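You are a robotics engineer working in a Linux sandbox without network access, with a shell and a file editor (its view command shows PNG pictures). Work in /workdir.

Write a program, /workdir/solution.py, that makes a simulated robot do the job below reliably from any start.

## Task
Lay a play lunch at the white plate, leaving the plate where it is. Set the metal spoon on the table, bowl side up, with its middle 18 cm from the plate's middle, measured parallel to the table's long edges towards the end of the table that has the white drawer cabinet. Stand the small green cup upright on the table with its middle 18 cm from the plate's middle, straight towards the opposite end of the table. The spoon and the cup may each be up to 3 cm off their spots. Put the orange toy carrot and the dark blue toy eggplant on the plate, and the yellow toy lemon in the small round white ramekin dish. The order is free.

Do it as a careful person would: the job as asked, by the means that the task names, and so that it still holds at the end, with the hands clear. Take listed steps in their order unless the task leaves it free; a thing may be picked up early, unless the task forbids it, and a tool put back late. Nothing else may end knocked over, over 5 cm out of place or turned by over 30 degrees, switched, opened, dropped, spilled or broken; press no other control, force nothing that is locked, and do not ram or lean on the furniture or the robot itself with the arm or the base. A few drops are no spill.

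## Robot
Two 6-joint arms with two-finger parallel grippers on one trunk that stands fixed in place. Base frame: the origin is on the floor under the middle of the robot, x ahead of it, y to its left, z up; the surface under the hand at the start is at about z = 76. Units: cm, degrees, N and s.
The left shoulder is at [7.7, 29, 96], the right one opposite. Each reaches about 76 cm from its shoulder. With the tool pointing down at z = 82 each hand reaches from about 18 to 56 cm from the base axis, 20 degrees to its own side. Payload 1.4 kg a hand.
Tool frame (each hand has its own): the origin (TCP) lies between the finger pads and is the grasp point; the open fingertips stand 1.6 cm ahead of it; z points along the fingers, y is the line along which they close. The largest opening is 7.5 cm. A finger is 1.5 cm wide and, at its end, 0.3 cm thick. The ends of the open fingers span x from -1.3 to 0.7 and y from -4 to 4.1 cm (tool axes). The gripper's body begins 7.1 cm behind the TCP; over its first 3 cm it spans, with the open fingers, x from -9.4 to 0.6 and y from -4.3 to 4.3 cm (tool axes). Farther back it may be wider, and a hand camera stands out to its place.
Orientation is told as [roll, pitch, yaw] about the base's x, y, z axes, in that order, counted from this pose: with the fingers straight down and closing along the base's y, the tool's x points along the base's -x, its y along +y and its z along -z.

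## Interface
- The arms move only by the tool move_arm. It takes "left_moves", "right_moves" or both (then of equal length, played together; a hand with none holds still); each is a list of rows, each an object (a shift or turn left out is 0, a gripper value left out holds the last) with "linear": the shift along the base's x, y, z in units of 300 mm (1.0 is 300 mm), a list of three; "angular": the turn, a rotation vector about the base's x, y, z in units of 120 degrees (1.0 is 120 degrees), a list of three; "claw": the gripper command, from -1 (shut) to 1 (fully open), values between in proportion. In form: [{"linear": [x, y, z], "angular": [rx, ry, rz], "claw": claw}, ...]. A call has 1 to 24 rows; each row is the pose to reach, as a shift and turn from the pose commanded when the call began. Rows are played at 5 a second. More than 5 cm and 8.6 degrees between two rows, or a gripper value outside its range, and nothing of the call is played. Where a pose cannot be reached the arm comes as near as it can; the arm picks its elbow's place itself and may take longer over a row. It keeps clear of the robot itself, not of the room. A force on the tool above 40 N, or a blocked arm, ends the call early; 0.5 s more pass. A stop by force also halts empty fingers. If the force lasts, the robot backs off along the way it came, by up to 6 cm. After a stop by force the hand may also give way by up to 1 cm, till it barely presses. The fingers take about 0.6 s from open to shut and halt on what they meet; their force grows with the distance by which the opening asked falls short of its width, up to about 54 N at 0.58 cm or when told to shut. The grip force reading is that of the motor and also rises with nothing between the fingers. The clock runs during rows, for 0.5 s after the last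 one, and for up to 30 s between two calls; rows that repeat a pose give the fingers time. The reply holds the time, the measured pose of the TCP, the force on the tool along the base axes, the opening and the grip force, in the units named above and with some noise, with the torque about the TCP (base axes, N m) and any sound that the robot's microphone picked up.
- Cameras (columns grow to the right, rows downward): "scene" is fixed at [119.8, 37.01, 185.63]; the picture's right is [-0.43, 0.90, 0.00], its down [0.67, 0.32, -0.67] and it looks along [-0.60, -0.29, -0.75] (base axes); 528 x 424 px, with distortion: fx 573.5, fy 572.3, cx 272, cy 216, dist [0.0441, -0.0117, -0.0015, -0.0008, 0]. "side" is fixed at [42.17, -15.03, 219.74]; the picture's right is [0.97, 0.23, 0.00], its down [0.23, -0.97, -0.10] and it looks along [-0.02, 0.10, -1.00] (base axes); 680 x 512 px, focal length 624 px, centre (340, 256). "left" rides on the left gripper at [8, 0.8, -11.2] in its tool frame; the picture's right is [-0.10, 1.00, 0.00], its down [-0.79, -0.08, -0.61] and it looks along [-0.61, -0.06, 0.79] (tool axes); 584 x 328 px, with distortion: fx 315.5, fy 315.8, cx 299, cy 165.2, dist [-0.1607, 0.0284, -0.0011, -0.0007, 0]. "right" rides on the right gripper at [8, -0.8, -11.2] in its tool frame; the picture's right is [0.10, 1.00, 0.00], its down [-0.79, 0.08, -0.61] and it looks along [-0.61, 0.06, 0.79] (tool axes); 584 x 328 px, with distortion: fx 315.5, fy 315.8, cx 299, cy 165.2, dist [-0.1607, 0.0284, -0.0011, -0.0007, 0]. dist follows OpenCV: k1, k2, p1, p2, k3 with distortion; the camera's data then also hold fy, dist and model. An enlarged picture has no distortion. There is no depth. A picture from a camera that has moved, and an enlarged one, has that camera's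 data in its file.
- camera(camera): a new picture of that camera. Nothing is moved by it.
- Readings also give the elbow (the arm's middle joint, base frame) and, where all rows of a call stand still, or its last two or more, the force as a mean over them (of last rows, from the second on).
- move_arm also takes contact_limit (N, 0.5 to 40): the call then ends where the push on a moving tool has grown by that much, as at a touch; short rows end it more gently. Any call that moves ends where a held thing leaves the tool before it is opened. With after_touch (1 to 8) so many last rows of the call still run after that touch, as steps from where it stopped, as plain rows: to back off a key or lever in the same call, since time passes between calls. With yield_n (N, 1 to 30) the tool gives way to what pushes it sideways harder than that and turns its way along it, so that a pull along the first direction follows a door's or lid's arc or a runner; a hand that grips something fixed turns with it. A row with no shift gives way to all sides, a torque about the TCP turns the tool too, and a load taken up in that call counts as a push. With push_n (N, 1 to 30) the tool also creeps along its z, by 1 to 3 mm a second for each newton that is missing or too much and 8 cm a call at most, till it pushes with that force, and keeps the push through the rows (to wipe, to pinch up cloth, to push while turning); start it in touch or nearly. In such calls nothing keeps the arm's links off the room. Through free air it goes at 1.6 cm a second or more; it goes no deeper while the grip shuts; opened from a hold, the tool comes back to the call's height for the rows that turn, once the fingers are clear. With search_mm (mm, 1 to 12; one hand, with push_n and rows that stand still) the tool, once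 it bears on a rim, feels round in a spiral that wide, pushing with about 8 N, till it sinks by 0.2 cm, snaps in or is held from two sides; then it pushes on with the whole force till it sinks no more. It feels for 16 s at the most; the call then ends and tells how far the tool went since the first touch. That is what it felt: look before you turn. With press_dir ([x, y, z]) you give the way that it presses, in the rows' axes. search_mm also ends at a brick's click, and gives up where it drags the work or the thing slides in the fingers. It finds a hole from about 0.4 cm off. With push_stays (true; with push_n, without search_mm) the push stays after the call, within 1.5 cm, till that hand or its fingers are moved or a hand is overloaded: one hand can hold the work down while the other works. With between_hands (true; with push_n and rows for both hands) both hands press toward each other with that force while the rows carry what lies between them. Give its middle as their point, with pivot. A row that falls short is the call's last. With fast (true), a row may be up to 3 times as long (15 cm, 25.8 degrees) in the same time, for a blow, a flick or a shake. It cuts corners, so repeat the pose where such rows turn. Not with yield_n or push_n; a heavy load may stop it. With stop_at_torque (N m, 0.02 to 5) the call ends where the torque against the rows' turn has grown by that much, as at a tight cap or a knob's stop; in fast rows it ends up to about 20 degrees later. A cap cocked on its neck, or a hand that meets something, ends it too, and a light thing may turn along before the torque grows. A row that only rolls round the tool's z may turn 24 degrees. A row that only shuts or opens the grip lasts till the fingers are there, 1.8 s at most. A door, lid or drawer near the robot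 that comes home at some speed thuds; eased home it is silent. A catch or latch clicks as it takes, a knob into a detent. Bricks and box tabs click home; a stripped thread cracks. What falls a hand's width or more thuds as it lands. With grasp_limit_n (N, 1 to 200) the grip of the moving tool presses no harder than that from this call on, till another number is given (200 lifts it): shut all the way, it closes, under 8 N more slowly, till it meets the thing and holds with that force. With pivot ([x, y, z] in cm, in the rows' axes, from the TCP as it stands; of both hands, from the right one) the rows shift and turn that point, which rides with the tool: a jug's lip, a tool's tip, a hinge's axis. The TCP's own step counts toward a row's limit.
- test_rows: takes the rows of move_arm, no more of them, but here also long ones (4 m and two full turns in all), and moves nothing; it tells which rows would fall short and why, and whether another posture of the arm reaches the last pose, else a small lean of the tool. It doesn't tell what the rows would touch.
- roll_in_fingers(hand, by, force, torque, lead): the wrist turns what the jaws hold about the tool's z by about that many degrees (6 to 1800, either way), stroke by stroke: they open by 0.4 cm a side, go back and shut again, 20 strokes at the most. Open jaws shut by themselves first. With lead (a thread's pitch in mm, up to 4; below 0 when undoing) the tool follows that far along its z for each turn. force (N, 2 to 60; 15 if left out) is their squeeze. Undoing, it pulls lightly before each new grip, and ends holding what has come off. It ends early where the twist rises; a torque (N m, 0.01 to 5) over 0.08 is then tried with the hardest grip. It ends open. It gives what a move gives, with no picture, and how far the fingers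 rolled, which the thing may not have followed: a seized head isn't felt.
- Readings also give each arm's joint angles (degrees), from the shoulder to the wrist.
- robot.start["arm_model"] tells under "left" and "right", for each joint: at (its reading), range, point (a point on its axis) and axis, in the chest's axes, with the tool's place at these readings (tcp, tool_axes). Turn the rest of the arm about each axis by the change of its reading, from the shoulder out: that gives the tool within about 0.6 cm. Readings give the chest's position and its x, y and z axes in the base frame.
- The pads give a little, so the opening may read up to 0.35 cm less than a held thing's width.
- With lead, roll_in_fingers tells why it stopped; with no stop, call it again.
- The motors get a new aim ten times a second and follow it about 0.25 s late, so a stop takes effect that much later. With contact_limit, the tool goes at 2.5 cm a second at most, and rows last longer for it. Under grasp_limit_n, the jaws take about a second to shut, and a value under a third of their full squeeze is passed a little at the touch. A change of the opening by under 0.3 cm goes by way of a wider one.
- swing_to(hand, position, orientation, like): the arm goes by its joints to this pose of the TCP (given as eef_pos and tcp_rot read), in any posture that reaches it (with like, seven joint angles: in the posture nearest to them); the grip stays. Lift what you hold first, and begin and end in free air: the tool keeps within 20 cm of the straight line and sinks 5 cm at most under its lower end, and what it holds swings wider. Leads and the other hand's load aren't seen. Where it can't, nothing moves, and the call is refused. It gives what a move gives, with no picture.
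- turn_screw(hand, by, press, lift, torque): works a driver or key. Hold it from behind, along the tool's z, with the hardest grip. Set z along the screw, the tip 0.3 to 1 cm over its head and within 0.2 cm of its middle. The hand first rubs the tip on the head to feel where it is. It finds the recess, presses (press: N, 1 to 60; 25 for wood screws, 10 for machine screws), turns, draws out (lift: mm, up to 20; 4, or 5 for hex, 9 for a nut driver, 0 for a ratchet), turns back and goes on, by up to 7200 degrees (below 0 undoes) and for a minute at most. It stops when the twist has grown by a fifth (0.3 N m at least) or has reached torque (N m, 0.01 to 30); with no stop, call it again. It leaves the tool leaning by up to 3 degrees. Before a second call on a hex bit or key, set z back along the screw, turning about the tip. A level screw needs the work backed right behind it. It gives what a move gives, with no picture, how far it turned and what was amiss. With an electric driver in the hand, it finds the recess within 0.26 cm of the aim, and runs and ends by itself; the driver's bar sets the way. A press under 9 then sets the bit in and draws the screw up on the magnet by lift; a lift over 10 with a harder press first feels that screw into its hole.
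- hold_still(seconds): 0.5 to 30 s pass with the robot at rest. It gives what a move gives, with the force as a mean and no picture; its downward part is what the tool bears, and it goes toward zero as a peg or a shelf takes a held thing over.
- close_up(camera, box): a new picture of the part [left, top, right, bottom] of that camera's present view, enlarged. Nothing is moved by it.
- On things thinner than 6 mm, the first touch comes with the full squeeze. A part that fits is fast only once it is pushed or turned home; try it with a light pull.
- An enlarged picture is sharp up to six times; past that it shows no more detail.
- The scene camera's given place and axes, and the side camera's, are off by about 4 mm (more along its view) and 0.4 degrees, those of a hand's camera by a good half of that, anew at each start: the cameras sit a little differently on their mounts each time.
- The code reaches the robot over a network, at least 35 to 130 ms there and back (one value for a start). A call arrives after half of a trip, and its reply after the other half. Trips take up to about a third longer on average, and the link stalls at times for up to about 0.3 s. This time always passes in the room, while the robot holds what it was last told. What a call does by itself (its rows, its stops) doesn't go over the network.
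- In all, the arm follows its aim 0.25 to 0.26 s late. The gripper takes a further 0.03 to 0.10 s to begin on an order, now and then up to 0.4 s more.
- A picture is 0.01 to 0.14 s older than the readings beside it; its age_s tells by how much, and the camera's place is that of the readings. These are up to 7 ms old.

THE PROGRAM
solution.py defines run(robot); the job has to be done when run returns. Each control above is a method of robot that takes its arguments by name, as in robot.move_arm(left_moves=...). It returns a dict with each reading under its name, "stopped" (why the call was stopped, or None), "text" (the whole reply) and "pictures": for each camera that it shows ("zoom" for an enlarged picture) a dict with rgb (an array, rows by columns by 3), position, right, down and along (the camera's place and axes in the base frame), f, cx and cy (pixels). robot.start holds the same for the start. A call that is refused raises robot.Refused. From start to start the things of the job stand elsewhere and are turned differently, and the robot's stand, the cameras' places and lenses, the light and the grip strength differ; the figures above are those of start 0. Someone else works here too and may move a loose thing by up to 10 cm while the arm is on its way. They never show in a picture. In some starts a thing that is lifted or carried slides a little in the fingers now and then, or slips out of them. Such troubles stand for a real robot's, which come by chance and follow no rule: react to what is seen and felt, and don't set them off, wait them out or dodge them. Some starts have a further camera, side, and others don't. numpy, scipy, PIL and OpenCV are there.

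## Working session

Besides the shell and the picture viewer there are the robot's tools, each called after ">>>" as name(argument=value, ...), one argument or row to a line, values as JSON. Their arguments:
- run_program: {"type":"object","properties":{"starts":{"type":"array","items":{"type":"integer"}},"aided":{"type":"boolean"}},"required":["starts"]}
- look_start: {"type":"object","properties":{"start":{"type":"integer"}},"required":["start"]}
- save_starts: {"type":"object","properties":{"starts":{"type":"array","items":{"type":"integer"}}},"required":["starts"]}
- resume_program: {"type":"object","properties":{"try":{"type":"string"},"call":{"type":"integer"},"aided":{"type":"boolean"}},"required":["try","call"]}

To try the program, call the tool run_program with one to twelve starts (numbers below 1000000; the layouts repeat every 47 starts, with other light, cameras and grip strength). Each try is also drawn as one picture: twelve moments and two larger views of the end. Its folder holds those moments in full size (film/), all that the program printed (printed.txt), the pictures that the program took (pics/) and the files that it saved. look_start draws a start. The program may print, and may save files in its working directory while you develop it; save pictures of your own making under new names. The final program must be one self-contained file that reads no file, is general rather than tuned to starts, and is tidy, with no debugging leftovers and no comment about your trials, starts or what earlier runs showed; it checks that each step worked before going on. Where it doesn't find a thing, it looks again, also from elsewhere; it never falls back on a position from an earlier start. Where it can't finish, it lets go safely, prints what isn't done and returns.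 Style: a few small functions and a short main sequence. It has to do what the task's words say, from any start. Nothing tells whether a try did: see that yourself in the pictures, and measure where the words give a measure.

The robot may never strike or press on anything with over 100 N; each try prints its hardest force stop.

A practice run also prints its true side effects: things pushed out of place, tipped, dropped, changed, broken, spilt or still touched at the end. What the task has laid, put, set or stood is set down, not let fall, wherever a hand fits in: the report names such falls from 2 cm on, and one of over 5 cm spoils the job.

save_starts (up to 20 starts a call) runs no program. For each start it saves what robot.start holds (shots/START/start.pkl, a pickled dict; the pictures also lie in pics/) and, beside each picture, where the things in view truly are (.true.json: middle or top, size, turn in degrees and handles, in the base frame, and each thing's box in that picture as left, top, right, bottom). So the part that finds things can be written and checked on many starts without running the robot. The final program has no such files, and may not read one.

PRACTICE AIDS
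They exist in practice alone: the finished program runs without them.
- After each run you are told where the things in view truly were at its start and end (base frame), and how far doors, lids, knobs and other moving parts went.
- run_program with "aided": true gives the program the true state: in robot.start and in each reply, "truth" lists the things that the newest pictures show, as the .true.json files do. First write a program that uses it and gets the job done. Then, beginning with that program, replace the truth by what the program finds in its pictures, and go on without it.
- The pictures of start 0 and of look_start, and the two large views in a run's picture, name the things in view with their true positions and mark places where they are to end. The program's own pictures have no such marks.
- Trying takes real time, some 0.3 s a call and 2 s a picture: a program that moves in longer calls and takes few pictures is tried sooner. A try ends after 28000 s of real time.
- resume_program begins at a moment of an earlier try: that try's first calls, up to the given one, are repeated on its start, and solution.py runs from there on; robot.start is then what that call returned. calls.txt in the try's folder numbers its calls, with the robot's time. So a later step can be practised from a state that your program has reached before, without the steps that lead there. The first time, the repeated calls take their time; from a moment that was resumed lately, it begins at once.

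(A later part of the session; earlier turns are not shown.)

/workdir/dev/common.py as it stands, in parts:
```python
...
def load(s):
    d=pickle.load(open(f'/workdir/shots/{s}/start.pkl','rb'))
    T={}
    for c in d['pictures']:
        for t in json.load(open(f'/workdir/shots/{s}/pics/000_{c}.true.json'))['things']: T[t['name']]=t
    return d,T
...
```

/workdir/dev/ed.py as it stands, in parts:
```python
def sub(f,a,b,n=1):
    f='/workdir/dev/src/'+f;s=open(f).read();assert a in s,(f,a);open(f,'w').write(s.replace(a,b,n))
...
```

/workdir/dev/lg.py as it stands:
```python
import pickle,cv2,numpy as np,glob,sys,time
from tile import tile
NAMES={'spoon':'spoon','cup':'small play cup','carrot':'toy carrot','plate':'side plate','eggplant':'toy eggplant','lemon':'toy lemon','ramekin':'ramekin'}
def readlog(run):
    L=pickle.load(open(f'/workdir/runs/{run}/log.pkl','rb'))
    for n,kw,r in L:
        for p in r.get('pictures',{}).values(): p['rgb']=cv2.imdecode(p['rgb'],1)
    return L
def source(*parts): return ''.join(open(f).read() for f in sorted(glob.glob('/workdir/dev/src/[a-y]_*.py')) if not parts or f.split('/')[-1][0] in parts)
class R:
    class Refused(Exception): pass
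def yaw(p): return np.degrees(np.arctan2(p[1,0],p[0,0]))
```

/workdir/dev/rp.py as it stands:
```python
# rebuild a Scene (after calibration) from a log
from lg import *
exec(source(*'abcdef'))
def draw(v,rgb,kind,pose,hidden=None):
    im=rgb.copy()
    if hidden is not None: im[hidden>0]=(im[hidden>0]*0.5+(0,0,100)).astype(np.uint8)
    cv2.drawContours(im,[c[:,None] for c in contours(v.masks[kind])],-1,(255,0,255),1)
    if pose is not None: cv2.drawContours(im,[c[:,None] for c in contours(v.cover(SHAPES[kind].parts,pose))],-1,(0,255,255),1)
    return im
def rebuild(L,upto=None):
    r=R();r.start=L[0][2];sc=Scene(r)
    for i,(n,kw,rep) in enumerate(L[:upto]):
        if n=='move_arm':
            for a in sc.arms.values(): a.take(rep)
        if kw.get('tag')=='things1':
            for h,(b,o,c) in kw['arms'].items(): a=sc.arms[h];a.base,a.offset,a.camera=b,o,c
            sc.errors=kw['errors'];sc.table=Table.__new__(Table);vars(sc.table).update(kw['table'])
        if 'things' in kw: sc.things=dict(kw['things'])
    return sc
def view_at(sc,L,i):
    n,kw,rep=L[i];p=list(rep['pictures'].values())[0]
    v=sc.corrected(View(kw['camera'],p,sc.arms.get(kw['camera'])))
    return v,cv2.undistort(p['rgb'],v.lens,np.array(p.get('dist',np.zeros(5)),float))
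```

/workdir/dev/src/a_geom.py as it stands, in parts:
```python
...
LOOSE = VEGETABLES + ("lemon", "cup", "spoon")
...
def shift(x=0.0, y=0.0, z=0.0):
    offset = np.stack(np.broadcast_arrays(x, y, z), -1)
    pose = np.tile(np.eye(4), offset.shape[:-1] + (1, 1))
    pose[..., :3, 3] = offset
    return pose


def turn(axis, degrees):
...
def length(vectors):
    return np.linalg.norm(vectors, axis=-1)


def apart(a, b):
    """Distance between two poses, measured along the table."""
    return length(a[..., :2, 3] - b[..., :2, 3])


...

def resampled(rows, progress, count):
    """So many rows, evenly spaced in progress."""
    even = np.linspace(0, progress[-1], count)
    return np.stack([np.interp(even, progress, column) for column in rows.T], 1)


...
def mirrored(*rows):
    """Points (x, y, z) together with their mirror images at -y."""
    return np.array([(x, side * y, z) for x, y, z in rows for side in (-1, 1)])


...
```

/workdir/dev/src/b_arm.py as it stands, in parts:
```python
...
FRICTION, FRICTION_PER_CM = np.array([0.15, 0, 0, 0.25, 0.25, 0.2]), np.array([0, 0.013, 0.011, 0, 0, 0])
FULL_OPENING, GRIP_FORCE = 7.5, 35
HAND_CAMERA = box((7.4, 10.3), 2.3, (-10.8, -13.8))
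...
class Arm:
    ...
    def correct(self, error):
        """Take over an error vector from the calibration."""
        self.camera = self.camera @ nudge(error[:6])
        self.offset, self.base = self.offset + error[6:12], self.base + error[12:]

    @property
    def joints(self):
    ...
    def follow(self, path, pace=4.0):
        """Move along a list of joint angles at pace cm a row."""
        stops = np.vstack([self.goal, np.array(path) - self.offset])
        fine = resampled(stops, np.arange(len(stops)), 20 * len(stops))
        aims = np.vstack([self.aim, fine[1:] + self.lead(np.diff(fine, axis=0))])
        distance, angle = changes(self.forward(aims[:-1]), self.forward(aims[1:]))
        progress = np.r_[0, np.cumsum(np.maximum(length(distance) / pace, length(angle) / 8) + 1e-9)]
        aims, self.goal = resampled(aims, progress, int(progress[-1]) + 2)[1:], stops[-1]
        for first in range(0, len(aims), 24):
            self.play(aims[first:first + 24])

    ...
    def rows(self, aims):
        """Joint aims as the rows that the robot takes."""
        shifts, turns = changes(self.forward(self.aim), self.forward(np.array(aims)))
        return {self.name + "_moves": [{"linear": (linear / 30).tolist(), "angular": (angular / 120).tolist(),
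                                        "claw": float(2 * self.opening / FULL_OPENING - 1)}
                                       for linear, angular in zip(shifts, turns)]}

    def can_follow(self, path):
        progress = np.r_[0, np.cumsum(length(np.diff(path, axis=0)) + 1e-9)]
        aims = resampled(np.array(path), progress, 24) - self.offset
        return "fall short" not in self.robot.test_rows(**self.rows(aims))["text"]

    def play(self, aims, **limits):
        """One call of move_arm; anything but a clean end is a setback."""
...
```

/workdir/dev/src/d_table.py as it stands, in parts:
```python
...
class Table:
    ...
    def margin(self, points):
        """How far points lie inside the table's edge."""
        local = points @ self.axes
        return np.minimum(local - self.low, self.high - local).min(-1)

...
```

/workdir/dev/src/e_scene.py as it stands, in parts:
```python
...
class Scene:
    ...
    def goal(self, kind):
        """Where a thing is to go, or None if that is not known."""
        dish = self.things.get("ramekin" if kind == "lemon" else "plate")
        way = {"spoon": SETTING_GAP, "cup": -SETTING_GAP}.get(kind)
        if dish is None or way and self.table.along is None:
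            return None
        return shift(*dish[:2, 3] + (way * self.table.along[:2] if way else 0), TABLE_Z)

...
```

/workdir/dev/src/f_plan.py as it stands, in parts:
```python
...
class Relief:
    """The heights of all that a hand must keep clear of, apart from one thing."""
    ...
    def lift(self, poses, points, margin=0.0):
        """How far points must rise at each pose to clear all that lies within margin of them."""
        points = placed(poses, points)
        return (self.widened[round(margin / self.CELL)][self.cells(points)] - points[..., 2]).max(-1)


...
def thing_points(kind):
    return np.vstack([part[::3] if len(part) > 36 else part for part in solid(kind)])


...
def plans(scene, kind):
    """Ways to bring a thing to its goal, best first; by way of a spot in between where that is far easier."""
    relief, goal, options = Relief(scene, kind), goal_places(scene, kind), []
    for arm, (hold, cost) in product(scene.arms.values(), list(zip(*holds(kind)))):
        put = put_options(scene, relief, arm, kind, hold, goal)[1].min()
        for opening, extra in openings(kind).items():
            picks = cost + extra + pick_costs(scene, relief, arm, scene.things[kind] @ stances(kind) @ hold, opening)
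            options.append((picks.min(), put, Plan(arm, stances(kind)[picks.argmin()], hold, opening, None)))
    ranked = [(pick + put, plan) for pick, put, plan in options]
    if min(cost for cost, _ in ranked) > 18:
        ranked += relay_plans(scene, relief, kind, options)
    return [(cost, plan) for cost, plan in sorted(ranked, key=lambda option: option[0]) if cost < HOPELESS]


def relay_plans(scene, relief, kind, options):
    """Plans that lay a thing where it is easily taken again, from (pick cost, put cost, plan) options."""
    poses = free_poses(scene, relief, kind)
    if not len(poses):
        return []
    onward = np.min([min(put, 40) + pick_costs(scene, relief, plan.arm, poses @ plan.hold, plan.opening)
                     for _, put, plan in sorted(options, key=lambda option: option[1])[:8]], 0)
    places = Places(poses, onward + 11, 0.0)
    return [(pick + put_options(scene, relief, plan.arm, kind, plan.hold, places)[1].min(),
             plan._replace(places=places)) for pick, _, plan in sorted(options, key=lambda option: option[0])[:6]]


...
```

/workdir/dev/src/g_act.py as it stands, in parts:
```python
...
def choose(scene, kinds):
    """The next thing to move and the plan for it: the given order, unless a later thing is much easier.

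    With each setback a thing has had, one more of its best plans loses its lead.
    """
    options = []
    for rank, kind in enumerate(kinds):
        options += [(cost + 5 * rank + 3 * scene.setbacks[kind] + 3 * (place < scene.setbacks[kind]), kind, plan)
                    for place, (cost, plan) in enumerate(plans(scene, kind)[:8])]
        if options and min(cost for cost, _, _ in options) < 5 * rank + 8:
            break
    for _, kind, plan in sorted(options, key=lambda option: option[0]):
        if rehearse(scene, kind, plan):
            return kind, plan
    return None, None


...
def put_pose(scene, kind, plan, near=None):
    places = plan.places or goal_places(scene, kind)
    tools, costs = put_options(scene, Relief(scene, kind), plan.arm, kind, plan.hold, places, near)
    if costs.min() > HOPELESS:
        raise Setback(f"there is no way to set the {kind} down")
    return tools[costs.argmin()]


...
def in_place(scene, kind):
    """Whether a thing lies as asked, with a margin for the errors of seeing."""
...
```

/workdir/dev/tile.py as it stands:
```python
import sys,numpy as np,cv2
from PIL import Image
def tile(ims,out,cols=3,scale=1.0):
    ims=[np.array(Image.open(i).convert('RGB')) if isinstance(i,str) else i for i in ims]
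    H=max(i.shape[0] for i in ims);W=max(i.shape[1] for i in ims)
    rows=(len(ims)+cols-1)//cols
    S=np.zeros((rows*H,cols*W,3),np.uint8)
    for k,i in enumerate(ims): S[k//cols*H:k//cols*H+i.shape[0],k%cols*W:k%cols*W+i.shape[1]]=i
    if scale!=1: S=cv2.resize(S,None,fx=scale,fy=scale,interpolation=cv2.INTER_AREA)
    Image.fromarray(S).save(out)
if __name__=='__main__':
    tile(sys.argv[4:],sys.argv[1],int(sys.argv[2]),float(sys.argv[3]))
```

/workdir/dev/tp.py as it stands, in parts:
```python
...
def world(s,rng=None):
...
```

```bash
cd /workdir/dev; for s in 64 70 57 69 61; do python3 sh.py 019_start$s | cut -c1-200 | awk '/=====/{print} /PLAN spoon/{p=1} p{print}'; done; cat ev.py
```

```text
===== 019_start64
263 290.4 PLAN spoon right tilt 20 
266 300.3    target spoon at [ 32.83 -15.65  76.09] d [ 0.14 -0.09  0.09] rot [ 0. -0.  1.] sup 1.00 vis 0.89 w  true [32.5, -16.1, 76.9]
272 304.9    target spoon at [ 32.68 -15.57  76.  ] d [0. 0. 0.] rot [0. 0. 0.] sup 0.00 vis 0.00 w  true [32.9, -10.6, 76.9]
273 304.9 setback {'text': 'the spoon is not where it was'}
284 309.8 look scene missing []
286 309.8 PLAN spoon right tilt 20 
289 319.9    target spoon at [ 33.06 -10.14  76.09] d [-0.05 -0.06  0.09] rot [-0. -0.  1.] sup 1.00 vis 0.92 w  true [32.9, -10.6, 76.9]
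294 323.4    target spoon at [ 33.29 -10.2   76.11] d [ 0.19 -0.12  0.11] rot [-0. -0.  1.] sup 1.00 vis 0.89 w  true [32.9, -10.6, 76.9]
298 327.9 reach {'kind': 'spoon', 'error': array([0.02, 0.07, 0.09])}
300 329.6    grip w 0.73 tool [31.55 -9.27 78.02] short 0.17
303 330.6 lifted {'kind': 'spoon', 'view': None, 'dz': np.float64(2.1)}
306 334.4 carried {'kind': 'spoon', 'view': None, 'width': 0.73}
314 342.7    put [ 65.97 -23.45  76.63] short 0.05 true [64.8, -24.0, 76.9]
326 350.1 look scene missing []
===== 019_start70
275 295.0 PLAN spoon right tilt 10 
278 306.2    target spoon at [ 31.38 -12.67  76.06] d [-0.05  0.16  0.06] rot [-0. -0.  1.] sup 1.00 vis 0.89 w  true [31.5, -12.5, 76.9]
281 307.9    target spoon at [ 31.4  -12.71  76.06] d [-0.03  0.12  0.06] rot [-0. -0.  1.] sup 1.00 vis 0.88 w  true [31.5, -12.5, 76.9]
286 313.0 reach {'kind': 'spoon', 'error': array([-0.01, -0.03, -0.04])}
288 315.0    grip w 0.78 tool [ 29.82 -11.81  77.74] short 0.04
291 316.0 lifted {'kind': 'spoon', 'view': None, 'dz': np.float64(2.04)}
296 321.6 carried {'kind': 'spoon', 'view': None, 'width': 0.78}
306 331.1    put [ 62.23 -24.14  76.38] short 0.29 true [61.9, -24.2, 77.2]
318 338.7 look scene missing []
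===== 019_start57
218 231.8 PLAN spoon left tilt 10 relay
221 243.4    target spoon at [31.   -0.94 76.15] d [ 0.07 -0.27  0.15] rot [ 0. -0.  1.] sup 1.00 vis 0.89 w  true [31.5, -0.9, 76.9]
226 247.0    target spoon at [31.72 -2.44 75.95] d [ 0.79 -1.78 -0.05] rot [0. 0. 6.] sup 0.48 vis 0.92 w  true [35.5, -4.8, 76.9]
227 247.0 setback {'text': 'the spoon is not where it was'}
238 253.1 look scene missing []
240 253.1 PLAN spoon right tilt 30 
243 264.1    target spoon at [35.26 -4.58 76.06] d [0.23 0.07 0.06] rot [ 0. -0.  1.] sup 1.00 vis 0.92 w  true [35.5, -4.8, 76.9]
248 267.5    target spoon at [35.35 -4.58 76.07] d [0.32 0.07 0.07] rot [0. 0. 0.] sup 1.00 vis 0.89 w  true [35.5, -4.8, 76.9]
255 274.6 reach {'kind': 'spoon', 'error': array([-0.21,  0.06,  0.21])}
257 276.5    grip w 0.79 tool [33.32 -3.48 78.11] short 0.27
260 277.5 lifted {'kind': 'spoon', 'view': None, 'dz': np.float64(2.03)}
266 284.7 carried {'kind': 'spoon', 'view': None, 'width': 0.79}
271 290.6    put [66.58 -6.61 76.61] short 0.18 true [66.8, -6.4, 76.9]
283 300.0 look scene missing []
===== 019_start69
223 248.1 PLAN spoon left tilt 10 relay
226 262.0    target spoon at [34.48 -4.89 76.11] d [ 0.06 -0.13  0.11] rot [-0. -0.  0.] sup 1.00 vis 0.91 w  true [33.5, -4.7, 76.9]
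229 263.8    target spoon at [34.63 -4.75 76.12] d [0.21 0.01 0.12] rot [ 0. -0.  0.] sup 1.00 vis 0.88 w  true [33.5, -4.7, 76.9]
235 270.4 reach {'kind': 'spoon', 'error': array([0.01, 0.04, 0.1 ])}
237 272.4    grip w 0.79 tool [32.96 -3.61 77.97] short 0.25
240 273.6 lifted {'kind': 'spoon', 'view': None, 'dz': np.float64(1.87)}
243 276.6 carried {'kind': 'spoon', 'view': None, 'width': 0.79}
249 280.5    put [47.02 13.14 75.9 ] short 0.14 true [45.9, 13.3, 76.9]
261 287.2 look scene missing []
263 287.2 PLAN spoon right tilt 44 
266 301.2    target spoon at [48.12 14.1  76.08] d [1.27 0.85 0.08] rot [-0. -0. -1.] sup 1.00 vis 0.93 w  true [45.9, 13.3, 76.9]
270 303.8    target spoon at [47.2  13.55 76.41] d [0.35 0.3  0.41] rot [-0. -0. -1.] sup 1.00 vis 0.90 w  true [45.9, 13.3, 76.9]
273 307.2 reach {'kind': 'spoon', 'error': array([0.08, 0.14, 0.1 ])}
275 309.1    grip w 0.7 tool [45.41 12.66 78.37] short 0.40
278 310.9 lifted {'kind': 'spoon', 'view': None, 'dz': np.float64(2.33)}
279 310.9 setback {'text': 'the spoon is not in the fingers'}
291 319.5 look scene missing []
293 319.5 PLAN spoon right tilt 50 
296 334.5    target spoon at [46.64 13.19 76.41] d [0.2  0.21 0.41] rot [-0. -0. -1.] sup 1.00 vis 1.00 w  true [45.5, 13.1, 76.9]
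300 337.1    target spoon at [46.56 13.1  76.39] d [0.12 0.13 0.39] rot [-0. -0. -1.] sup 1.00 vis 0.98 w  true [45.5, 13.1, 76.9]
303 340.5 reach {'kind': 'spoon', 'error': array([-0.01,  0.01,  0.09])}
305 342.5    grip w 0.73 tool [44.83 12.34 78.16] short 0.37
308 343.7 lifted {'kind': 'spoon', 'view': None, 'dz': np.float64(2.08)}
309 347.4   STOP/SOUND stopped in row 13 (right hand): the held thing left the tool; the commanded pose is now the measured one []
310 347.4 setback {'text': 'the right arm stopped early (stopped in row 13 (right hand): the held thing left the tool;'}
322 354.6 look scene missing []
324 354.6 PLAN spoon right tilt 38 
327 367.6    target spoon at [46.81  5.36 76.11] d [0.76 0.47 0.11] rot [-0. -0. -1.] sup 1.00 vis 0.90 w  true [45.2, 5.0, 76.9]
331 370.3    target spoon at [46.98  5.44 76.19] d [0.94 0.56 0.19] rot [-0. -0. -1.] sup 1.00 vis 0.90 w  true [45.2, 5.0, 76.9]
339 378.7 reach {'kind': 'spoon', 'error': array([-0.07,  0.13,  0.08])}
341 380.7    grip w 0.74 tool [44.53  4.07 78.22] short 0.14
344 381.7 lifted {'kind': 'spoon', 'view': None, 'dz': np.float64(1.93)}
348 387.9 carried {'kind': 'spoon', 'view': None, 'width': 0.74}
358 398.8    put [ 71.31 -16.73  76.55] short 0.57 true [70.0, -16.7, 76.9]
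370 407.3 look scene missing []
372 407.3 PLAN eggplant left tilt 10 relay
375 418.1    target eggplant at [30.92 27.91 75.86] d [ 0.17 -0.12 -0.14] rot [ 0. -0. -0.] sup 1.00 vis 1.00 w  true [30.0, 28.0, 77.6]
378 419.7    target eggplant at [30.88 27.95 75.85] d [ 0.12 -0.08 -0.15] rot [ 0. -0. -0.] sup 1.00 vis 1.00 w  true [30.0, 28.0, 77.6]
381 422.7 reach {'kind': 'eggplant', 'error': array([-0.08,  0.06, -0.11])}
383 424.9    grip w 3.03 tool [29.33 28.77 77.78] short 0.22
386 425.9 lifted {'kind': 'eggplant', 'view': None, 'dz': np.float64(1.59)}
390 431.1 carried {'kind': 'eggplant', 'view': None, 'width': 3.03}
401 441.1    put [33.49 -9.62 76.24] short 0.39 true [32.7, -9.7, 77.6]
413 448.7 look scene missing []
415 448.7 PLAN eggplant left tilt 50 
418 459.9    target eggplant at [ 34.49 -11.3   75.81] d [ 1.06 -1.66 -0.19] rot [-0. -0. -2.] sup 0.90 vis 1.00 w  true [32.7, -9.7, 77.6]
421 461.5    target eggplant at [ 34.55 -11.58  75.92] d [ 1.11 -1.94 -0.08] rot [-0. -0. -5.] sup 0.92 vis 1.00 w  true [32.7, -9.7, 77.6]
428 468.8 reach {'kind': 'eggplant', 'error': array([-0.04,  0.12, -0.05])}
430 470.8    grip w 3.01 tool [32.85 -7.76 77.94] short 0.45
433 472.0 lifted {'kind': 'eggplant', 'view': None, 'dz': np.float64(2.04)}
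439 479.7 carried {'kind': 'eggplant', 'view': None, 'width': 3.01}
450 492.5    put [69.84  5.1  76.88] short 0.14 true [69.1, 5.4, 78.5]
462 500.4 look scene missing []
===== 019_start61
227 245.0 PLAN spoon left tilt 38 
230 256.6    target spoon at [39.55 -7.74 76.11] d [ 0.32 -0.55  0.11] rot [-0. -0.  0.] sup 1.00 vis 0.91 w  true [39.8, -7.1, 76.9]
233 258.3    target spoon at [39.26 -7.34 76.16] d [ 0.02 -0.15  0.16] rot [-0. -0.  0.] sup 1.00 vis 0.86 w  true [39.8, -7.1, 76.9]
237 262.9 reach {'kind': 'spoon', 'error': array([-0.12, -0.04,  0.02])}
239 264.9    grip w 0.72 tool [37.62 -6.58 78.06] short 0.35
242 266.6 lifted {'kind': 'spoon', 'view': None, 'dz': np.float64(2.09)}
243 266.6 setback {'text': 'the spoon is not in the fingers'}
256 274.7 look scene missing []
258 274.7 PLAN spoon left tilt 44 
261 287.8    target spoon at [38.86 -7.1  76.09] d [ 0.08 -0.38  0.09] rot [-0. -0.  0.] sup 1.00 vis 0.91 w  true [39.4, -6.6, 76.9]
264 289.5    target spoon at [38.98 -6.94 76.14] d [ 0.2  -0.22  0.14] rot [ 0. -0.  0.] sup 1.00 vis 0.86 w  true [39.4, -6.6, 76.9]
268 293.6 reach {'kind': 'spoon', 'error': array([-0.07, -0.07, -0.09])}
270 295.6    grip w 0.78 tool [36.93 -5.93 77.83] short 0.11
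273 296.6 lifted {'kind': 'spoon', 'view': None, 'dz': np.float64(1.77)}
279 303.4 carried {'kind': 'spoon', 'view': None, 'width': 0.79}
285 311.3    put [69.5   0.68 76.43] short 0.19 true [69.8, 0.5, 77.2]
298 319.5 look scene missing []
# outcome of aided runs, from the truth in the logs
from lg import *
for run in sys.argv[1:]:
    L=pickle.load(open(f'/workdir/runs/{run}/log.pkl','rb'));T={};T0=None;falls=[];sb=[];F=0;looks=[];sup={}
    for i,(n,kw,r) in enumerate(L):
        for x in r.get('truth',[]) or []: T[x['name']]=x
        if kw.get('tag')=='things1': T0=dict(T)
        if kw.get('tag')=='setback': sb.append((i,kw['text'][:22] if 'left the' not in str(L[i-1][2].get('stopped')) else 'SLIP'))
        if kw.get('tag')=='look' and (kw['camera']!='scene' or len(kw['found'])<7): looks.append((i,kw['camera'],[k for k in NAMES if k not in kw['found']]))
        if kw.get('tag')=='put': falls.append((kw['kind'],T[NAMES[kw['kind']]]['centre'][2]))
        if kw.get('tag')=='target': sup[kw['kind']]=min(sup.get(kw['kind'],1),kw['support'])
    c=lambda k,T=T:np.array(T[NAMES[k]]['centre']);a=np.radians(T['work table']['yaw']);u=np.array([np.cos(a),np.sin(a),0]);d=lambda v:np.hypot(*v[:2])
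    print(run[4:],'spoon %.1f cup %.1f car %.1f egg %.1f lem %.1f plate %.1f ram %.1f'%(d(c('spoon')-c('plate')-18*u),d(c('cup')-c('plate')+18*u),d(c('carrot')-c('plate')),d(c('eggplant')-c('plate')),d(c('lemon')-c('ramekin')),d(c('plate')-c('plate',T0)),d(c('ramekin')-c('ramekin',T0))),
      'falls',[f'{k[:3]}{z-c(k)[2]:.1f}' for k,z in falls if z-c(k)[2]>0.6],'weak',[f'{k[:3]}{s:.2f}' for k,s in sup.items() if s<0.75],sb or '',looks[:3] or '')
```

```bash
cd /workdir/dev; cat > sp.py <<'E'
# spoon grips and the seen-versus-true final offsets
from lg import *
import os
np.set_printoptions(precision=2,suppress=True,linewidth=200)
runs=[r for r in sorted(os.listdir('../runs')) if r[:3] in sys.argv[1:] and os.path.exists(f'../runs/{r}/log.pkl')]
for run in runs:
    try: L=pickle.load(open(f'/workdir/runs/{run}/log.pkl','rb'))
    except Exception as e: print(run,e); continue
    T={};out=[];cur=None
    for i,(n,kw,r) in enumerate(L):
        for x in r.get('truth',[]) or []: T[x['name']]=x
        t=kw.get('tag')
        if t=='things1': along=kw['table']['along']
        if 'things' in kw: things=kw['things']
        if t=='plan': cur=dict(tilt=round(np.degrees(np.arccos(-kw['hold'][2,2]))),hz=kw['hold'][2,3]) if kw['kind']=='spoon' else None
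        if cur is None: continue
        if t=='target': cur['z']=kw['pose'][2,3]
        if t=='grip': cur.update(w=kw['width'],tz=kw['tool'][2,3],res='?');out.append(cur)
        if t=='put': cur['res']='ok'
        if t=='setback' and 'res' in cur: cur['res']='SLIP' if 'left the' in kw['text'] else 'LOST'
    c=lambda k:np.array(T[NAMES[k]]['centre'][:2]);a=np.radians(T['work table']['yaw']);u=np.array([np.cos(a),np.sin(a)])
    e=[]
    for k,s in (('spoon',18),('cup',-18)):
        e.append(np.linalg.norm((things[k][:2,3]-things['plate'][:2,3]-s*along[:2])-(c(k)-c('plate')-s*u)))
    print(run,'seeing err %.2f %.2f'%tuple(e),' | '.join('t%d dz%.2f w%.2f %s'%(o['tilt'],o['tz']-o['hz']-76,o['w'],o['res']) for o in out))
E
python3 sp.py 014 015 016 017 018 019
```

```text
017_start144 seeing err 0.19 0.27 t30 dz0.24 w0.75 ok
017_start152 seeing err 0.27 0.12 t10 dz0.00 w0.75 ok
017_start246 seeing err 0.11 0.19 t10 dz0.12 w0.73 ok
017_start340 seeing err 0.28 0.14 t10 dz0.03 w0.77 SLIP | t0 dz0.01 w0.79 ok
017_start47 seeing err 0.60 0.48 t0 dz-0.01 w0.79 ok
017_start58 seeing err 0.29 0.28 t10 dz-0.23 w0.75 ok
017_start72 seeing err 0.05 0.08 t38 dz0.17 w0.73 ok
017_start74 seeing err 0.11 0.04 t10 dz-0.16 w0.77 ok
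017_start75 seeing err 0.06 0.07 t20 dz0.13 w0.74 ok
017_start94 seeing err 0.11 0.08 t0 dz0.06 w0.77 ok
017_start95 seeing err 0.10 0.08 t30 dz0.02 w0.73 ok
017_start97 seeing err 0.20 0.22 t30 dz0.02 w0.75 ok
018_start152 seeing err 0.19 0.09 t10 dz0.08 w0.79 ok
018_start199 seeing err 0.22 0.11 t10 dz0.01 w0.74 ok
018_start238 seeing err 0.37 0.21 t30 dz0.04 w0.74 ok
018_start246 seeing err 0.32 0.16 t10 dz0.01 w0.75 ok
018_start48 seeing err 0.03 0.12 t30 dz0.10 w0.73 ok
018_start49 seeing err 0.12 0.15 t38 dz-0.33 w0.81 ok
018_start51 seeing err 0.15 0.04 t30 dz0.03 w0.70 ok
018_start52 seeing err 0.04 0.07 t10 dz-0.09 w0.79 ok
018_start53 seeing err 0.04 0.16 t44 dz0.24 w0.77 ok
018_start54 seeing err 0.23 0.12 t30 dz0.28 w0.76 ok
018_start55 seeing err 0.18 0.03 t50 dz0.46 w0.72 ok
018_start56 seeing err 0.10 0.09 t20 dz-0.03 w0.75 ok
019_start103 seeing err 0.14 0.11 t20 dz0.20 w0.74 ok
019_start114 seeing err 0.25 0.23 t50 dz-0.16 w0.81 ok
019_start57 seeing err 0.15 0.11 t30 dz0.32 w0.79 ok
019_start61 seeing err 0.22 0.24 t38 dz0.33 w0.72 LOST | t44 dz0.16 w0.78 ok
019_start64 seeing err 0.19 0.02 t20 dz0.22 w0.73 ok
019_start66 seeing err 0.13 0.03 t30 dz0.21 w0.76 ok
019_start68 seeing err 0.19 0.07 
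019_start69 seeing err 0.08 0.05 t10 dz0.19 w0.79 ok | t44 dz0.70 w0.70 LOST | t50 dz0.57 w0.73 SLIP | t38 dz0.49 w0.74 ok
019_start70 seeing err 0.08 0.07 t10 dz-0.04 w0.78 ok
019_start77 seeing err 0.09 0.05 t20 dz-0.30 w0.80 ok
019_start80 seeing err 0.15 0.07 t10 dz-0.11 w0.75 ok | t38 dz0.46 w0.66 ok
019_start96 seeing err 0.06 0.09 t38 dz-0.15 w0.80 SLIP | t30 dz-0.14 w0.82 ok
```

```bash
cd /workdir/dev; cat > t61.py <<'E'
from lg import *
np.set_printoptions(precision=2,suppress=True,linewidth=200)
ims=[]
for run,a,b,h in (('019_start61',231,243,'left'),('019_start69',268,279,'right'),('019_start61',262,273,'left')):
    L=readlog(run)
    for i in range(a,b):
        n,kw,r=L[i]
        if n=='move_arm': print(i,len(kw[h+'_moves']),r[h+'_eef_pos'],r[h+'_tcp_rot'],'F',r[h+'_ft_force'],'w',r[h+'_grip_width'],r[h+'_finger_force'],r['stopped'],[ (x['centre'],x['yaw']) for x in r.get('truth',[]) if x['name']=='spoon'])
        if n=='camera':
            print(i,'cam',[ (x['centre'],x['yaw']) for x in r.get('truth',[]) if x['name']=='spoon']); ims.append(list(r['pictures'].values())[0]['rgb'])
    print()
im=np.vstack([np.hstack(ims[i:i+2]) for i in range(0,len(ims),2)])
cv2.imwrite('/tmp/a.png',im[...,::-1])
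E
python3 t61.py
```

```text
231 4 [35.17, -6.45, 82.41] [-3.3, -41.2, -28.0] F [-3.4, 3.4, 0.8] w 3.67 0.1 None [([39.8, -7.1, 76.9], -30.0)]
232 cam [([39.8, -7.1, 76.9], -30.0)]
234 3 [36.98, -7.16, 79.99] [-3.3, -41.5, -27.8] F [-3.6, 3.4, 0.6] w 3.67 0.1 None [([39.8, -7.1, 76.9], -30.0)]
235 2 [36.73, -6.97, 79.68] [-2.8, -40.8, -28.1] F [-1.0, 1.9, 1.6] w 3.67 0.1 None [([39.8, -7.1, 76.9], -30.0)]
236 7 [37.36, -7.4, 79.06] [-2.9, -40.8, -27.9] F [-2.7, 3.0, 1.9] w 3.67 0.0 None [([39.8, -7.1, 76.9], -30.0)]
238 2 [37.59, -7.6, 79.25] [-3.1, -41.6, -28.0] F [-1.0, 1.4, 1.4] w 0.72 42.8 None [([39.8, -7.2, 76.9], -30.0)]
240 3 [37.42, -7.57, 81.03] [-2.7, -41.2, -28.1] F [-0.1, -0.7, -2.0] w 0.0 43.6 None [([39.4, -6.6, 76.9], -30.0)]
241 cam [([39.4, -6.6, 76.9], -30.0)]

268 2 [41.88, 10.86, 80.41] [0.1, -43.0, 28.3] F [2.4, 2.0, -1.4] w 3.64 0.0 None [([45.9, 13.3, 76.9], 29.0)]
269 cam [([45.9, 13.3, 76.9], 29.0)]
271 4 [43.6, 11.68, 78.09] [-0.3, -42.8, 28.3] F [-5.0, -5.2, 1.6] w 3.64 0.0 None [([45.9, 13.3, 76.9], 29.0)]
272 5 [44.46, 12.29, 77.54] [-0.3, -43.2, 28.7] F [-4.4, -5.7, 2.3] w 3.64 0.1 None [([45.9, 13.3, 76.9], 29.0)]
274 2 [44.54, 12.38, 77.64] [-0.3, -43.3, 28.6] F [-3.1, -3.4, 2.1] w 0.7 41.4 None [([45.8, 13.5, 76.9], 29.0)]
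276 3 [44.38, 12.39, 79.28] [-0.5, -43.0, 29.1] F [0.1, 0.1, -3.0] w 0.02 43.5 None [([45.5, 13.1, 76.9], 29.0)]
277 cam [([45.5, 13.1, 76.9], 29.0)]

262 4 [34.08, -5.57, 82.06] [-3.3, -47.0, -28.1] F [-4.1, 4.2, 2.0] w 3.6 0.1 None [([39.4, -6.6, 76.9], -30.0)]
263 cam [([39.4, -6.6, 76.9], -30.0)]
265 3 [36.19, -6.56, 79.97] [-3.5, -47.3, -27.8] F [-4.0, 4.8, 2.6] w 3.6 0.1 None [([39.4, -6.6, 76.9], -30.0)]
266 5 [36.92, -6.82, 78.97] [-3.3, -47.1, -27.7] F [-5.6, 5.3, 3.5] w 3.6 0.0 None [([39.4, -6.6, 76.9], -30.0)]
267 2 [36.88, -6.89, 79.06] [-3.3, -47.2, -27.7] F [1.3, -2.7, -1.9] w 3.6 0.1 None [([39.4, -6.6, 76.9], -30.0)]
269 2 [36.88, -6.9, 79.07] [-3.3, -47.2, -27.8] F [1.7, -2.0, 0.3] w 0.78 42.2 None [([39.4, -6.6, 76.9], -30.0)]
271 2 [36.58, -6.82, 80.72] [-3.1, -46.6, -28.1] F [0.1, 0.9, -5.0] w 0.78 42.5 None [([39.2, -6.4, 78.5], -30.0)]
272 cam [([39.2, -6.4, 78.5], -30.0)]
```

View /tmp/a.png

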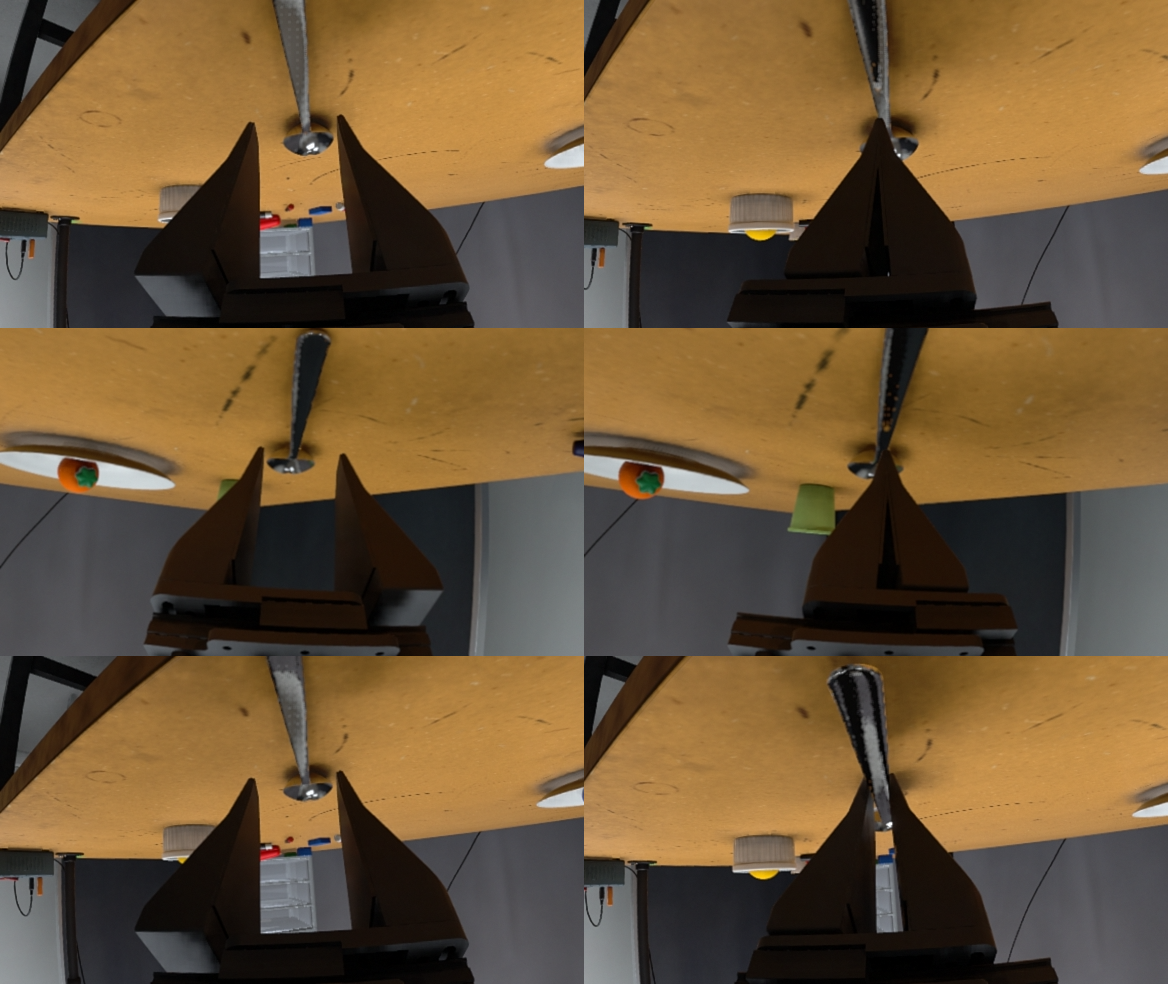

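```bash
cd /workdir/dev; cat ed.py; cat build.sh final.sh; python3 - <<'E'
from ed import *
sub('b_arm','''        self.offset, self.base = self.offset + error[6:12], self.base + error[12:]
''','''        self.offset, self.base = self.offset + error[6:12], self.base + error[12:]
        self.low, self.high = self.low + np.maximum(self.offset, 0), self.high + np.minimum(self.offset, 0)
''')
sub('b_arm','''        for first in range(0, len(aims), 24):
            self.play(aims[first:first + 24])''','''        for first in range(0, len(aims), ROWS_PER_CALL):
            self.play(aims[first:first + ROWS_PER_CALL])''')
sub('b_arm','''FULL_OPENING, GRIP_FORCE = 7.5, 35''','''FULL_OPENING, GRIP_FORCE, ROWS_PER_CALL = 7.5, 35, 22''')
sub('b_arm','''                                       for linear, angular in zip(shifts, turns)]}''','''                                       for linear, angular in zip(shifts, accumulate(turns, unwrapped))]}''')
sub('b_arm','''resampled(np.array(path), progress, 24)''','''resampled(np.array(path), progress, ROWS_PER_CALL)''')
sub('a_geom','''def resampled(''','''def unwrapped(previous, rotation):
    """Of the two rotation vectors for one turn, the one that carries on from the previous vector."""
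    long_way = rotation * (1 - 360 / max(length(rotation), 1))
    return min(rotation, long_way, key=lambda vector: length(vector - previous))


def resampled(''')
sub('f_plan','''    """Ways to bring a thing to its goal, best first; by way of a spot in between where that is far easier."""''','''    """Ways to bring a thing to its goal, straight or by way of a spot in between; best first."""''')
sub('f_plan','''    ranked = [(pick + put, plan) for pick, put, plan in options]
    if min(cost for cost, _ in ranked) > 18:
        ranked += relay_plans(scene, relief, kind, options)
''','''    ranked = [(pick + put, plan) for pick, put, plan in options] + relay_plans(scene, relief, kind, options)
''')
sub('g_act','''enumerate(plans(scene, kind)[:8])]''','''enumerate(plans(scene, kind))]''')
E
cat > t68.py <<'E'
from rp import *
exec(source('g'))
L=readlog('019_start68')
sc=rebuild(L)
for k in LOOSE:
    t=time.time();P=plans(sc,k);print(k,round(time.time()-t,1),[(round(c,1),p.arm.name[0],p.places is not None) for c,p in P[:8]],len(P))
E
python3 t68.py
```

```text
def sub(f,a,b,n=1):
    f='/workdir/dev/src/'+f;s=open(f).read();assert a in s,(f,a);open(f,'w').write(s.replace(a,b,n))
def between(f,a,b,new):
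    f='/workdir/dev/src/'+f;s=open(f).read();i=s.index(a);j=s.index(b,i) if b else len(s);open(f,'w').write(s[:i]+new+s[j:])
#!/bin/bash
cd /workdir/dev; cat src/[a-z]_*.py > ../solution.py; python3 -m py_compile ../solution.py && wc -l ../solution.py
#!/bin/bash
cd /workdir/dev; cat src/[a-y]_*.py | grep -v '^ *note(' > ../solution.py; python3 -m py_compile ../solution.py && wc -l ../solution.py
carrot 3.0 [] 0
eggplant 2.7 [] 0
lemon 1.6 [] 0
cup 0.7 [(np.float64(0.4), 'l', False), (np.float64(0.4), 'l', False), (np.float64(0.6), 'l', False), (np.float64(1.0), 'l', False), (np.float64(1.4), 'l', False), (np.float64(1.9), 'l', False), (np.float64(2.5), 'l', False), (np.float64(3.6), 'l', False)] 11
spoon 1.8 [(np.float64(14.0), 'r', False), (np.float64(18.0), 'r', False), (np.float64(21.5), 'r', False), (np.float64(25.5), 'r', False)] 4Traceback (most recent call last):
  File "<stdin>", line 2, in <module>
  File "/workdir/dev/ed.py", line 2, in sub
    f='/workdir/dev/src/'+f;s=open(f).read();assert a in s,(f,a);open(f,'w').write(s.replace(a,b,n))
                              ~~~~^^^
FileNotFoundError: [Errno 2] No such file or directory: '/workdir/dev/src/b_arm'
```

```bash
cd /workdir/dev; python3 - <<'E'
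from ed import *
sub('b_arm.py','''        self.offset, self.base = self.offset + error[6:12], self.base + error[12:]
''','''        self.offset, self.base = self.offset + error[6:12], self.base + error[12:]
        self.low, self.high = self.low + np.maximum(self.offset, 0), self.high + np.minimum(self.offset, 0)
''')
sub('b_arm.py','''        for first in range(0, len(aims), 24):
            self.play(aims[first:first + 24])''','''        for first in range(0, len(aims), ROWS_PER_CALL):
            self.play(aims[first:first + ROWS_PER_CALL])''')
sub('b_arm.py','''FULL_OPENING, GRIP_FORCE = 7.5, 35''','''FULL_OPENING, GRIP_FORCE, ROWS_PER_CALL = 7.5, 35, 22''')
sub('b_arm.py','''                                       for linear, angular in zip(shifts, turns)]}''','''                                       for linear, angular in zip(shifts, accumulate(turns, unwrapped))]}''')
sub('b_arm.py','''resampled(np.array(path), progress, 24)''','''resampled(np.array(path), progress, ROWS_PER_CALL)''')
sub('a_geom.py','''def resampled(''','''def unwrapped(previous, rotation):
    """Of the two rotation vectors for one turn, the one that carries on from the previous vector."""
    long_way = rotation * (1 - 360 / max(length(rotation), 1))
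    return min(rotation, long_way, key=lambda vector: length(vector - previous))


def resampled(''')
sub('f_plan.py','''    """Ways to bring a thing to its goal, best first; by way of a spot in between where that is far easier."""''','''    """Ways to bring a thing to its goal, straight or by way of a spot in between; best first."""''')
sub('f_plan.py','''    ranked = [(pick + put, plan) for pick, put, plan in options]
    if min(cost for cost, _ in ranked) > 18:
        ranked += relay_plans(scene, relief, kind, options)
''','''    ranked = [(pick + put, plan) for pick, put, plan in options] + relay_plans(scene, relief, kind, options)
''')
sub('g_act.py','''enumerate(plans(scene, kind)[:8])]''','''enumerate(plans(scene, kind))]''')
E
sed -i "s/a.base,a.offset,a.camera=b,o,c/a.base,a.offset,a.camera=b,o,c;a.low,a.high=a.low+np.maximum(o,0),a.high+np.minimum(o,0)/" rp.py
python3 t68.py; cat tp.py
```

```text
carrot 3.0 [] 0
eggplant 2.9 [] 0
lemon 1.5 [] 0
cup 1.1 [(np.float64(0.4), 'l', False), (np.float64(0.5), 'l', False), (np.float64(0.6), 'l', False), (np.float64(1.0), 'l', False), (np.float64(1.4), 'l', False), (np.float64(1.9), 'l', False), (np.float64(2.5), 'l', False), (np.float64(3.7), 'l', False)] 17
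spoon 2.9 [(np.float64(12.7), 'r', True), (np.float64(13.0), 'r', True), (np.float64(13.1), 'l', True), (np.float64(14.0), 'l', True), (np.float64(14.5), 'r', True), (np.float64(16.7), 'r', True)] 6
# planner on the true layouts
from lg import *
from common import *
exec(source(*'abcdef'))
def world(s,rng=None):
    d,T=load(s);r=R();r.start=d;sc=Scene(r)
    sc.table=t=Table([View(c,d['pictures'][c]) for c in sc.fixed]);t.clutter=np.zeros((0,3))
    a=np.radians(T['work table']['yaw']);t.along=np.array([np.cos(a),np.sin(a),0])
    v=View('side',d['pictures']['side'])
    for k,n in NAMES.items():
        p=shift(*T[n]['centre'][:2],76)@turn('z',T[n]['yaw'])
        if k in VEGETABLES:
            vs=[View(c,d['pictures'][c]) for c in sc.fixed]
            p=max((p,p@turn('z',180)),key=lambda p:sum(fit(v,k,p,ON_TABLE,0).support for v in vs))
        sc.things[k]=p
    return sc
def tilt(p): return np.degrees(np.arccos(-p[2,2]))
if __name__=='__main__':
  for s in map(int,sys.argv[1:]):
    sc=world(s);o=[];t0=time.time()
    for k in LOOSE:
      for step in range(2):
        P=plans(sc,k)
        if not P: o.append(k[:3]+' NONE');break
        c,p=P[0];tools,costs=put_options(sc,Relief(sc,k),p.arm,k,p.hold,p.places or goal_places(sc,k));t=tools[costs.argmin()]
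        sc.things[k]=t@np.linalg.inv(p.hold)
        o.append(f"{k[:3]} {p.arm.name[0]}{'*' if p.places else ''} c{c:.0f} t{tilt(p.hold):.0f}/{tilt(t):.0f} z{sc.things[k][2,3]-76:.1f} d{apart(sc.things[k],sc.goal(k)):.1f} b{p.arm.inverse(t)[2]-13.76:.0f}")
        if not p.places: break
    print(s,' | '.join(o),f'{time.time()-t0:.0f}s',flush=True)
```

```bash
cd /workdir/dev; python3 - <<'E'
from ed import *
sub('f_plan.py','onward + 11','onward + 15')
E
cat mc.py; cat common.py | head -20
```

```text
# the spoon moved at random: is there still a plan?
from rp import *
rng=np.random.default_rng(int(sys.argv[1]));bad=[];n=0;cs=[]
for run in sys.argv[2:]:
    L=pickle.load(open(f'/workdir/runs/{run}/log.pkl','rb'));L0=readlog(run)[:1]
    sc=rebuild(L0+L[1:]);first=[kw for _,kw,_ in L if kw.get('tag')=='look'][0]['things']['spoon'];rel=Relief(sc,'spoon');k=0
    while k<8:
        a=rng.uniform(0,2*np.pi);d=rng.uniform(4,10);p=shift(d*np.cos(a),d*np.sin(a))@first@turn('z',rng.uniform(-25,25))
        dense=np.vstack([thing_points('spoon'),mirrored(*[(x,.4,.5) for x in np.arange(-9,4,.5)])])
        if rel.lift(p,dense,0)>0.1 or sc.table.margin(p[:3,3])<3: continue
        k+=1;n+=1;sc.things['spoon']=p;P=plans(sc,'spoon');cs.append(P[0][0] if P else 100)
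        if not P or P[0][0]>35: print(run,p[:2,3].round(1),round(yaw(p)),P and round(P[0][0]),'gap<0.5' if rel.lift(p,dense,.5)>.1 else 'gap<1' if rel.lift(p,dense,1)>.1 else 'gap<2.5' if rel.lift(p,dense,2.5)>.1 else 'free','ram %.0f plate %.0f'%(apart(p,sc.things['ramekin']),apart(p,sc.things['plate'])),flush=True)
print(n,np.percentile(cs,(50,90,97)).round())
import json,pickle,os,numpy as np
def load(s):
    d=pickle.load(open(f'/workdir/shots/{s}/start.pkl','rb'))
    T={}
    for c in d['pictures']:
        for t in json.load(open(f'/workdir/shots/{s}/pics/000_{c}.true.json'))['things']: T[t['name']]=t
    return d,T
def starts():
    return sorted(int(s) for s in os.listdir('/workdir/shots'))
```

```bash
cd /workdir/dev; ./build.sh; cat > mc2.py <<'E'
# the planner on shuffled layouts with joint offsets
from tp import *
exec(source('g'))
rng=np.random.default_rng(int(sys.argv[1]))
W={s:world(s) for s in range(34)}
rehearse=lambda *a:True
for trial in range(int(sys.argv[2])):
    s=int(rng.integers(34));sc=world(s)
    for a in sc.arms.values(): a.correct(np.r_[np.zeros(6),rng.normal(0,(0.5,1,1,2.5,2.5,3)),0,0,0])
    for k in LOOSE:
        own=sc.things[k]
        for _ in range(200):
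            p=shift(*rng.uniform(-6,6,2))@own@turn('z',rng.uniform(-40,40) if k=='spoon' else rng.uniform(0,360))
            sc.things[k]=p;pts=thing_points(k)
            if k=='spoon': pts=np.vstack([pts,mirrored(*[(x,.4,.5) for x in np.arange(-9,4,.5)])])
            if Relief(sc,k).lift(p,pts,2.5)<0.1 and sc.table.margin(p[:3,3])>4 and min(apart(p,sc.goal(g)) for g in ('cup','spoon'))>8: break
        else: sc.things[k]=own
    o=[];start={k:(sc.things[k][:2,3].round().tolist(),round(yaw(sc.things[k]))) for k in LOOSE}
    for step in range(12):
        undone=[k for k in LOOSE if not in_place(sc,k)]
        k,p=choose(sc,undone)
        if p is None: break
        t=put_pose(sc,k,p);sc.things[k]=t@np.linalg.inv(p.hold);o.append(k[:3]+p.arm.name[0].upper()+'*'*(p.places is not None))
    print(s,' '.join(o),('FAIL',undone,{k:start[k] for k in undone}) if undone else '',flush=True)
E
nohup python3 mc2.py 1 60 > o0.txt 2>&1 &
```

```text
1291 ../solution.py
```

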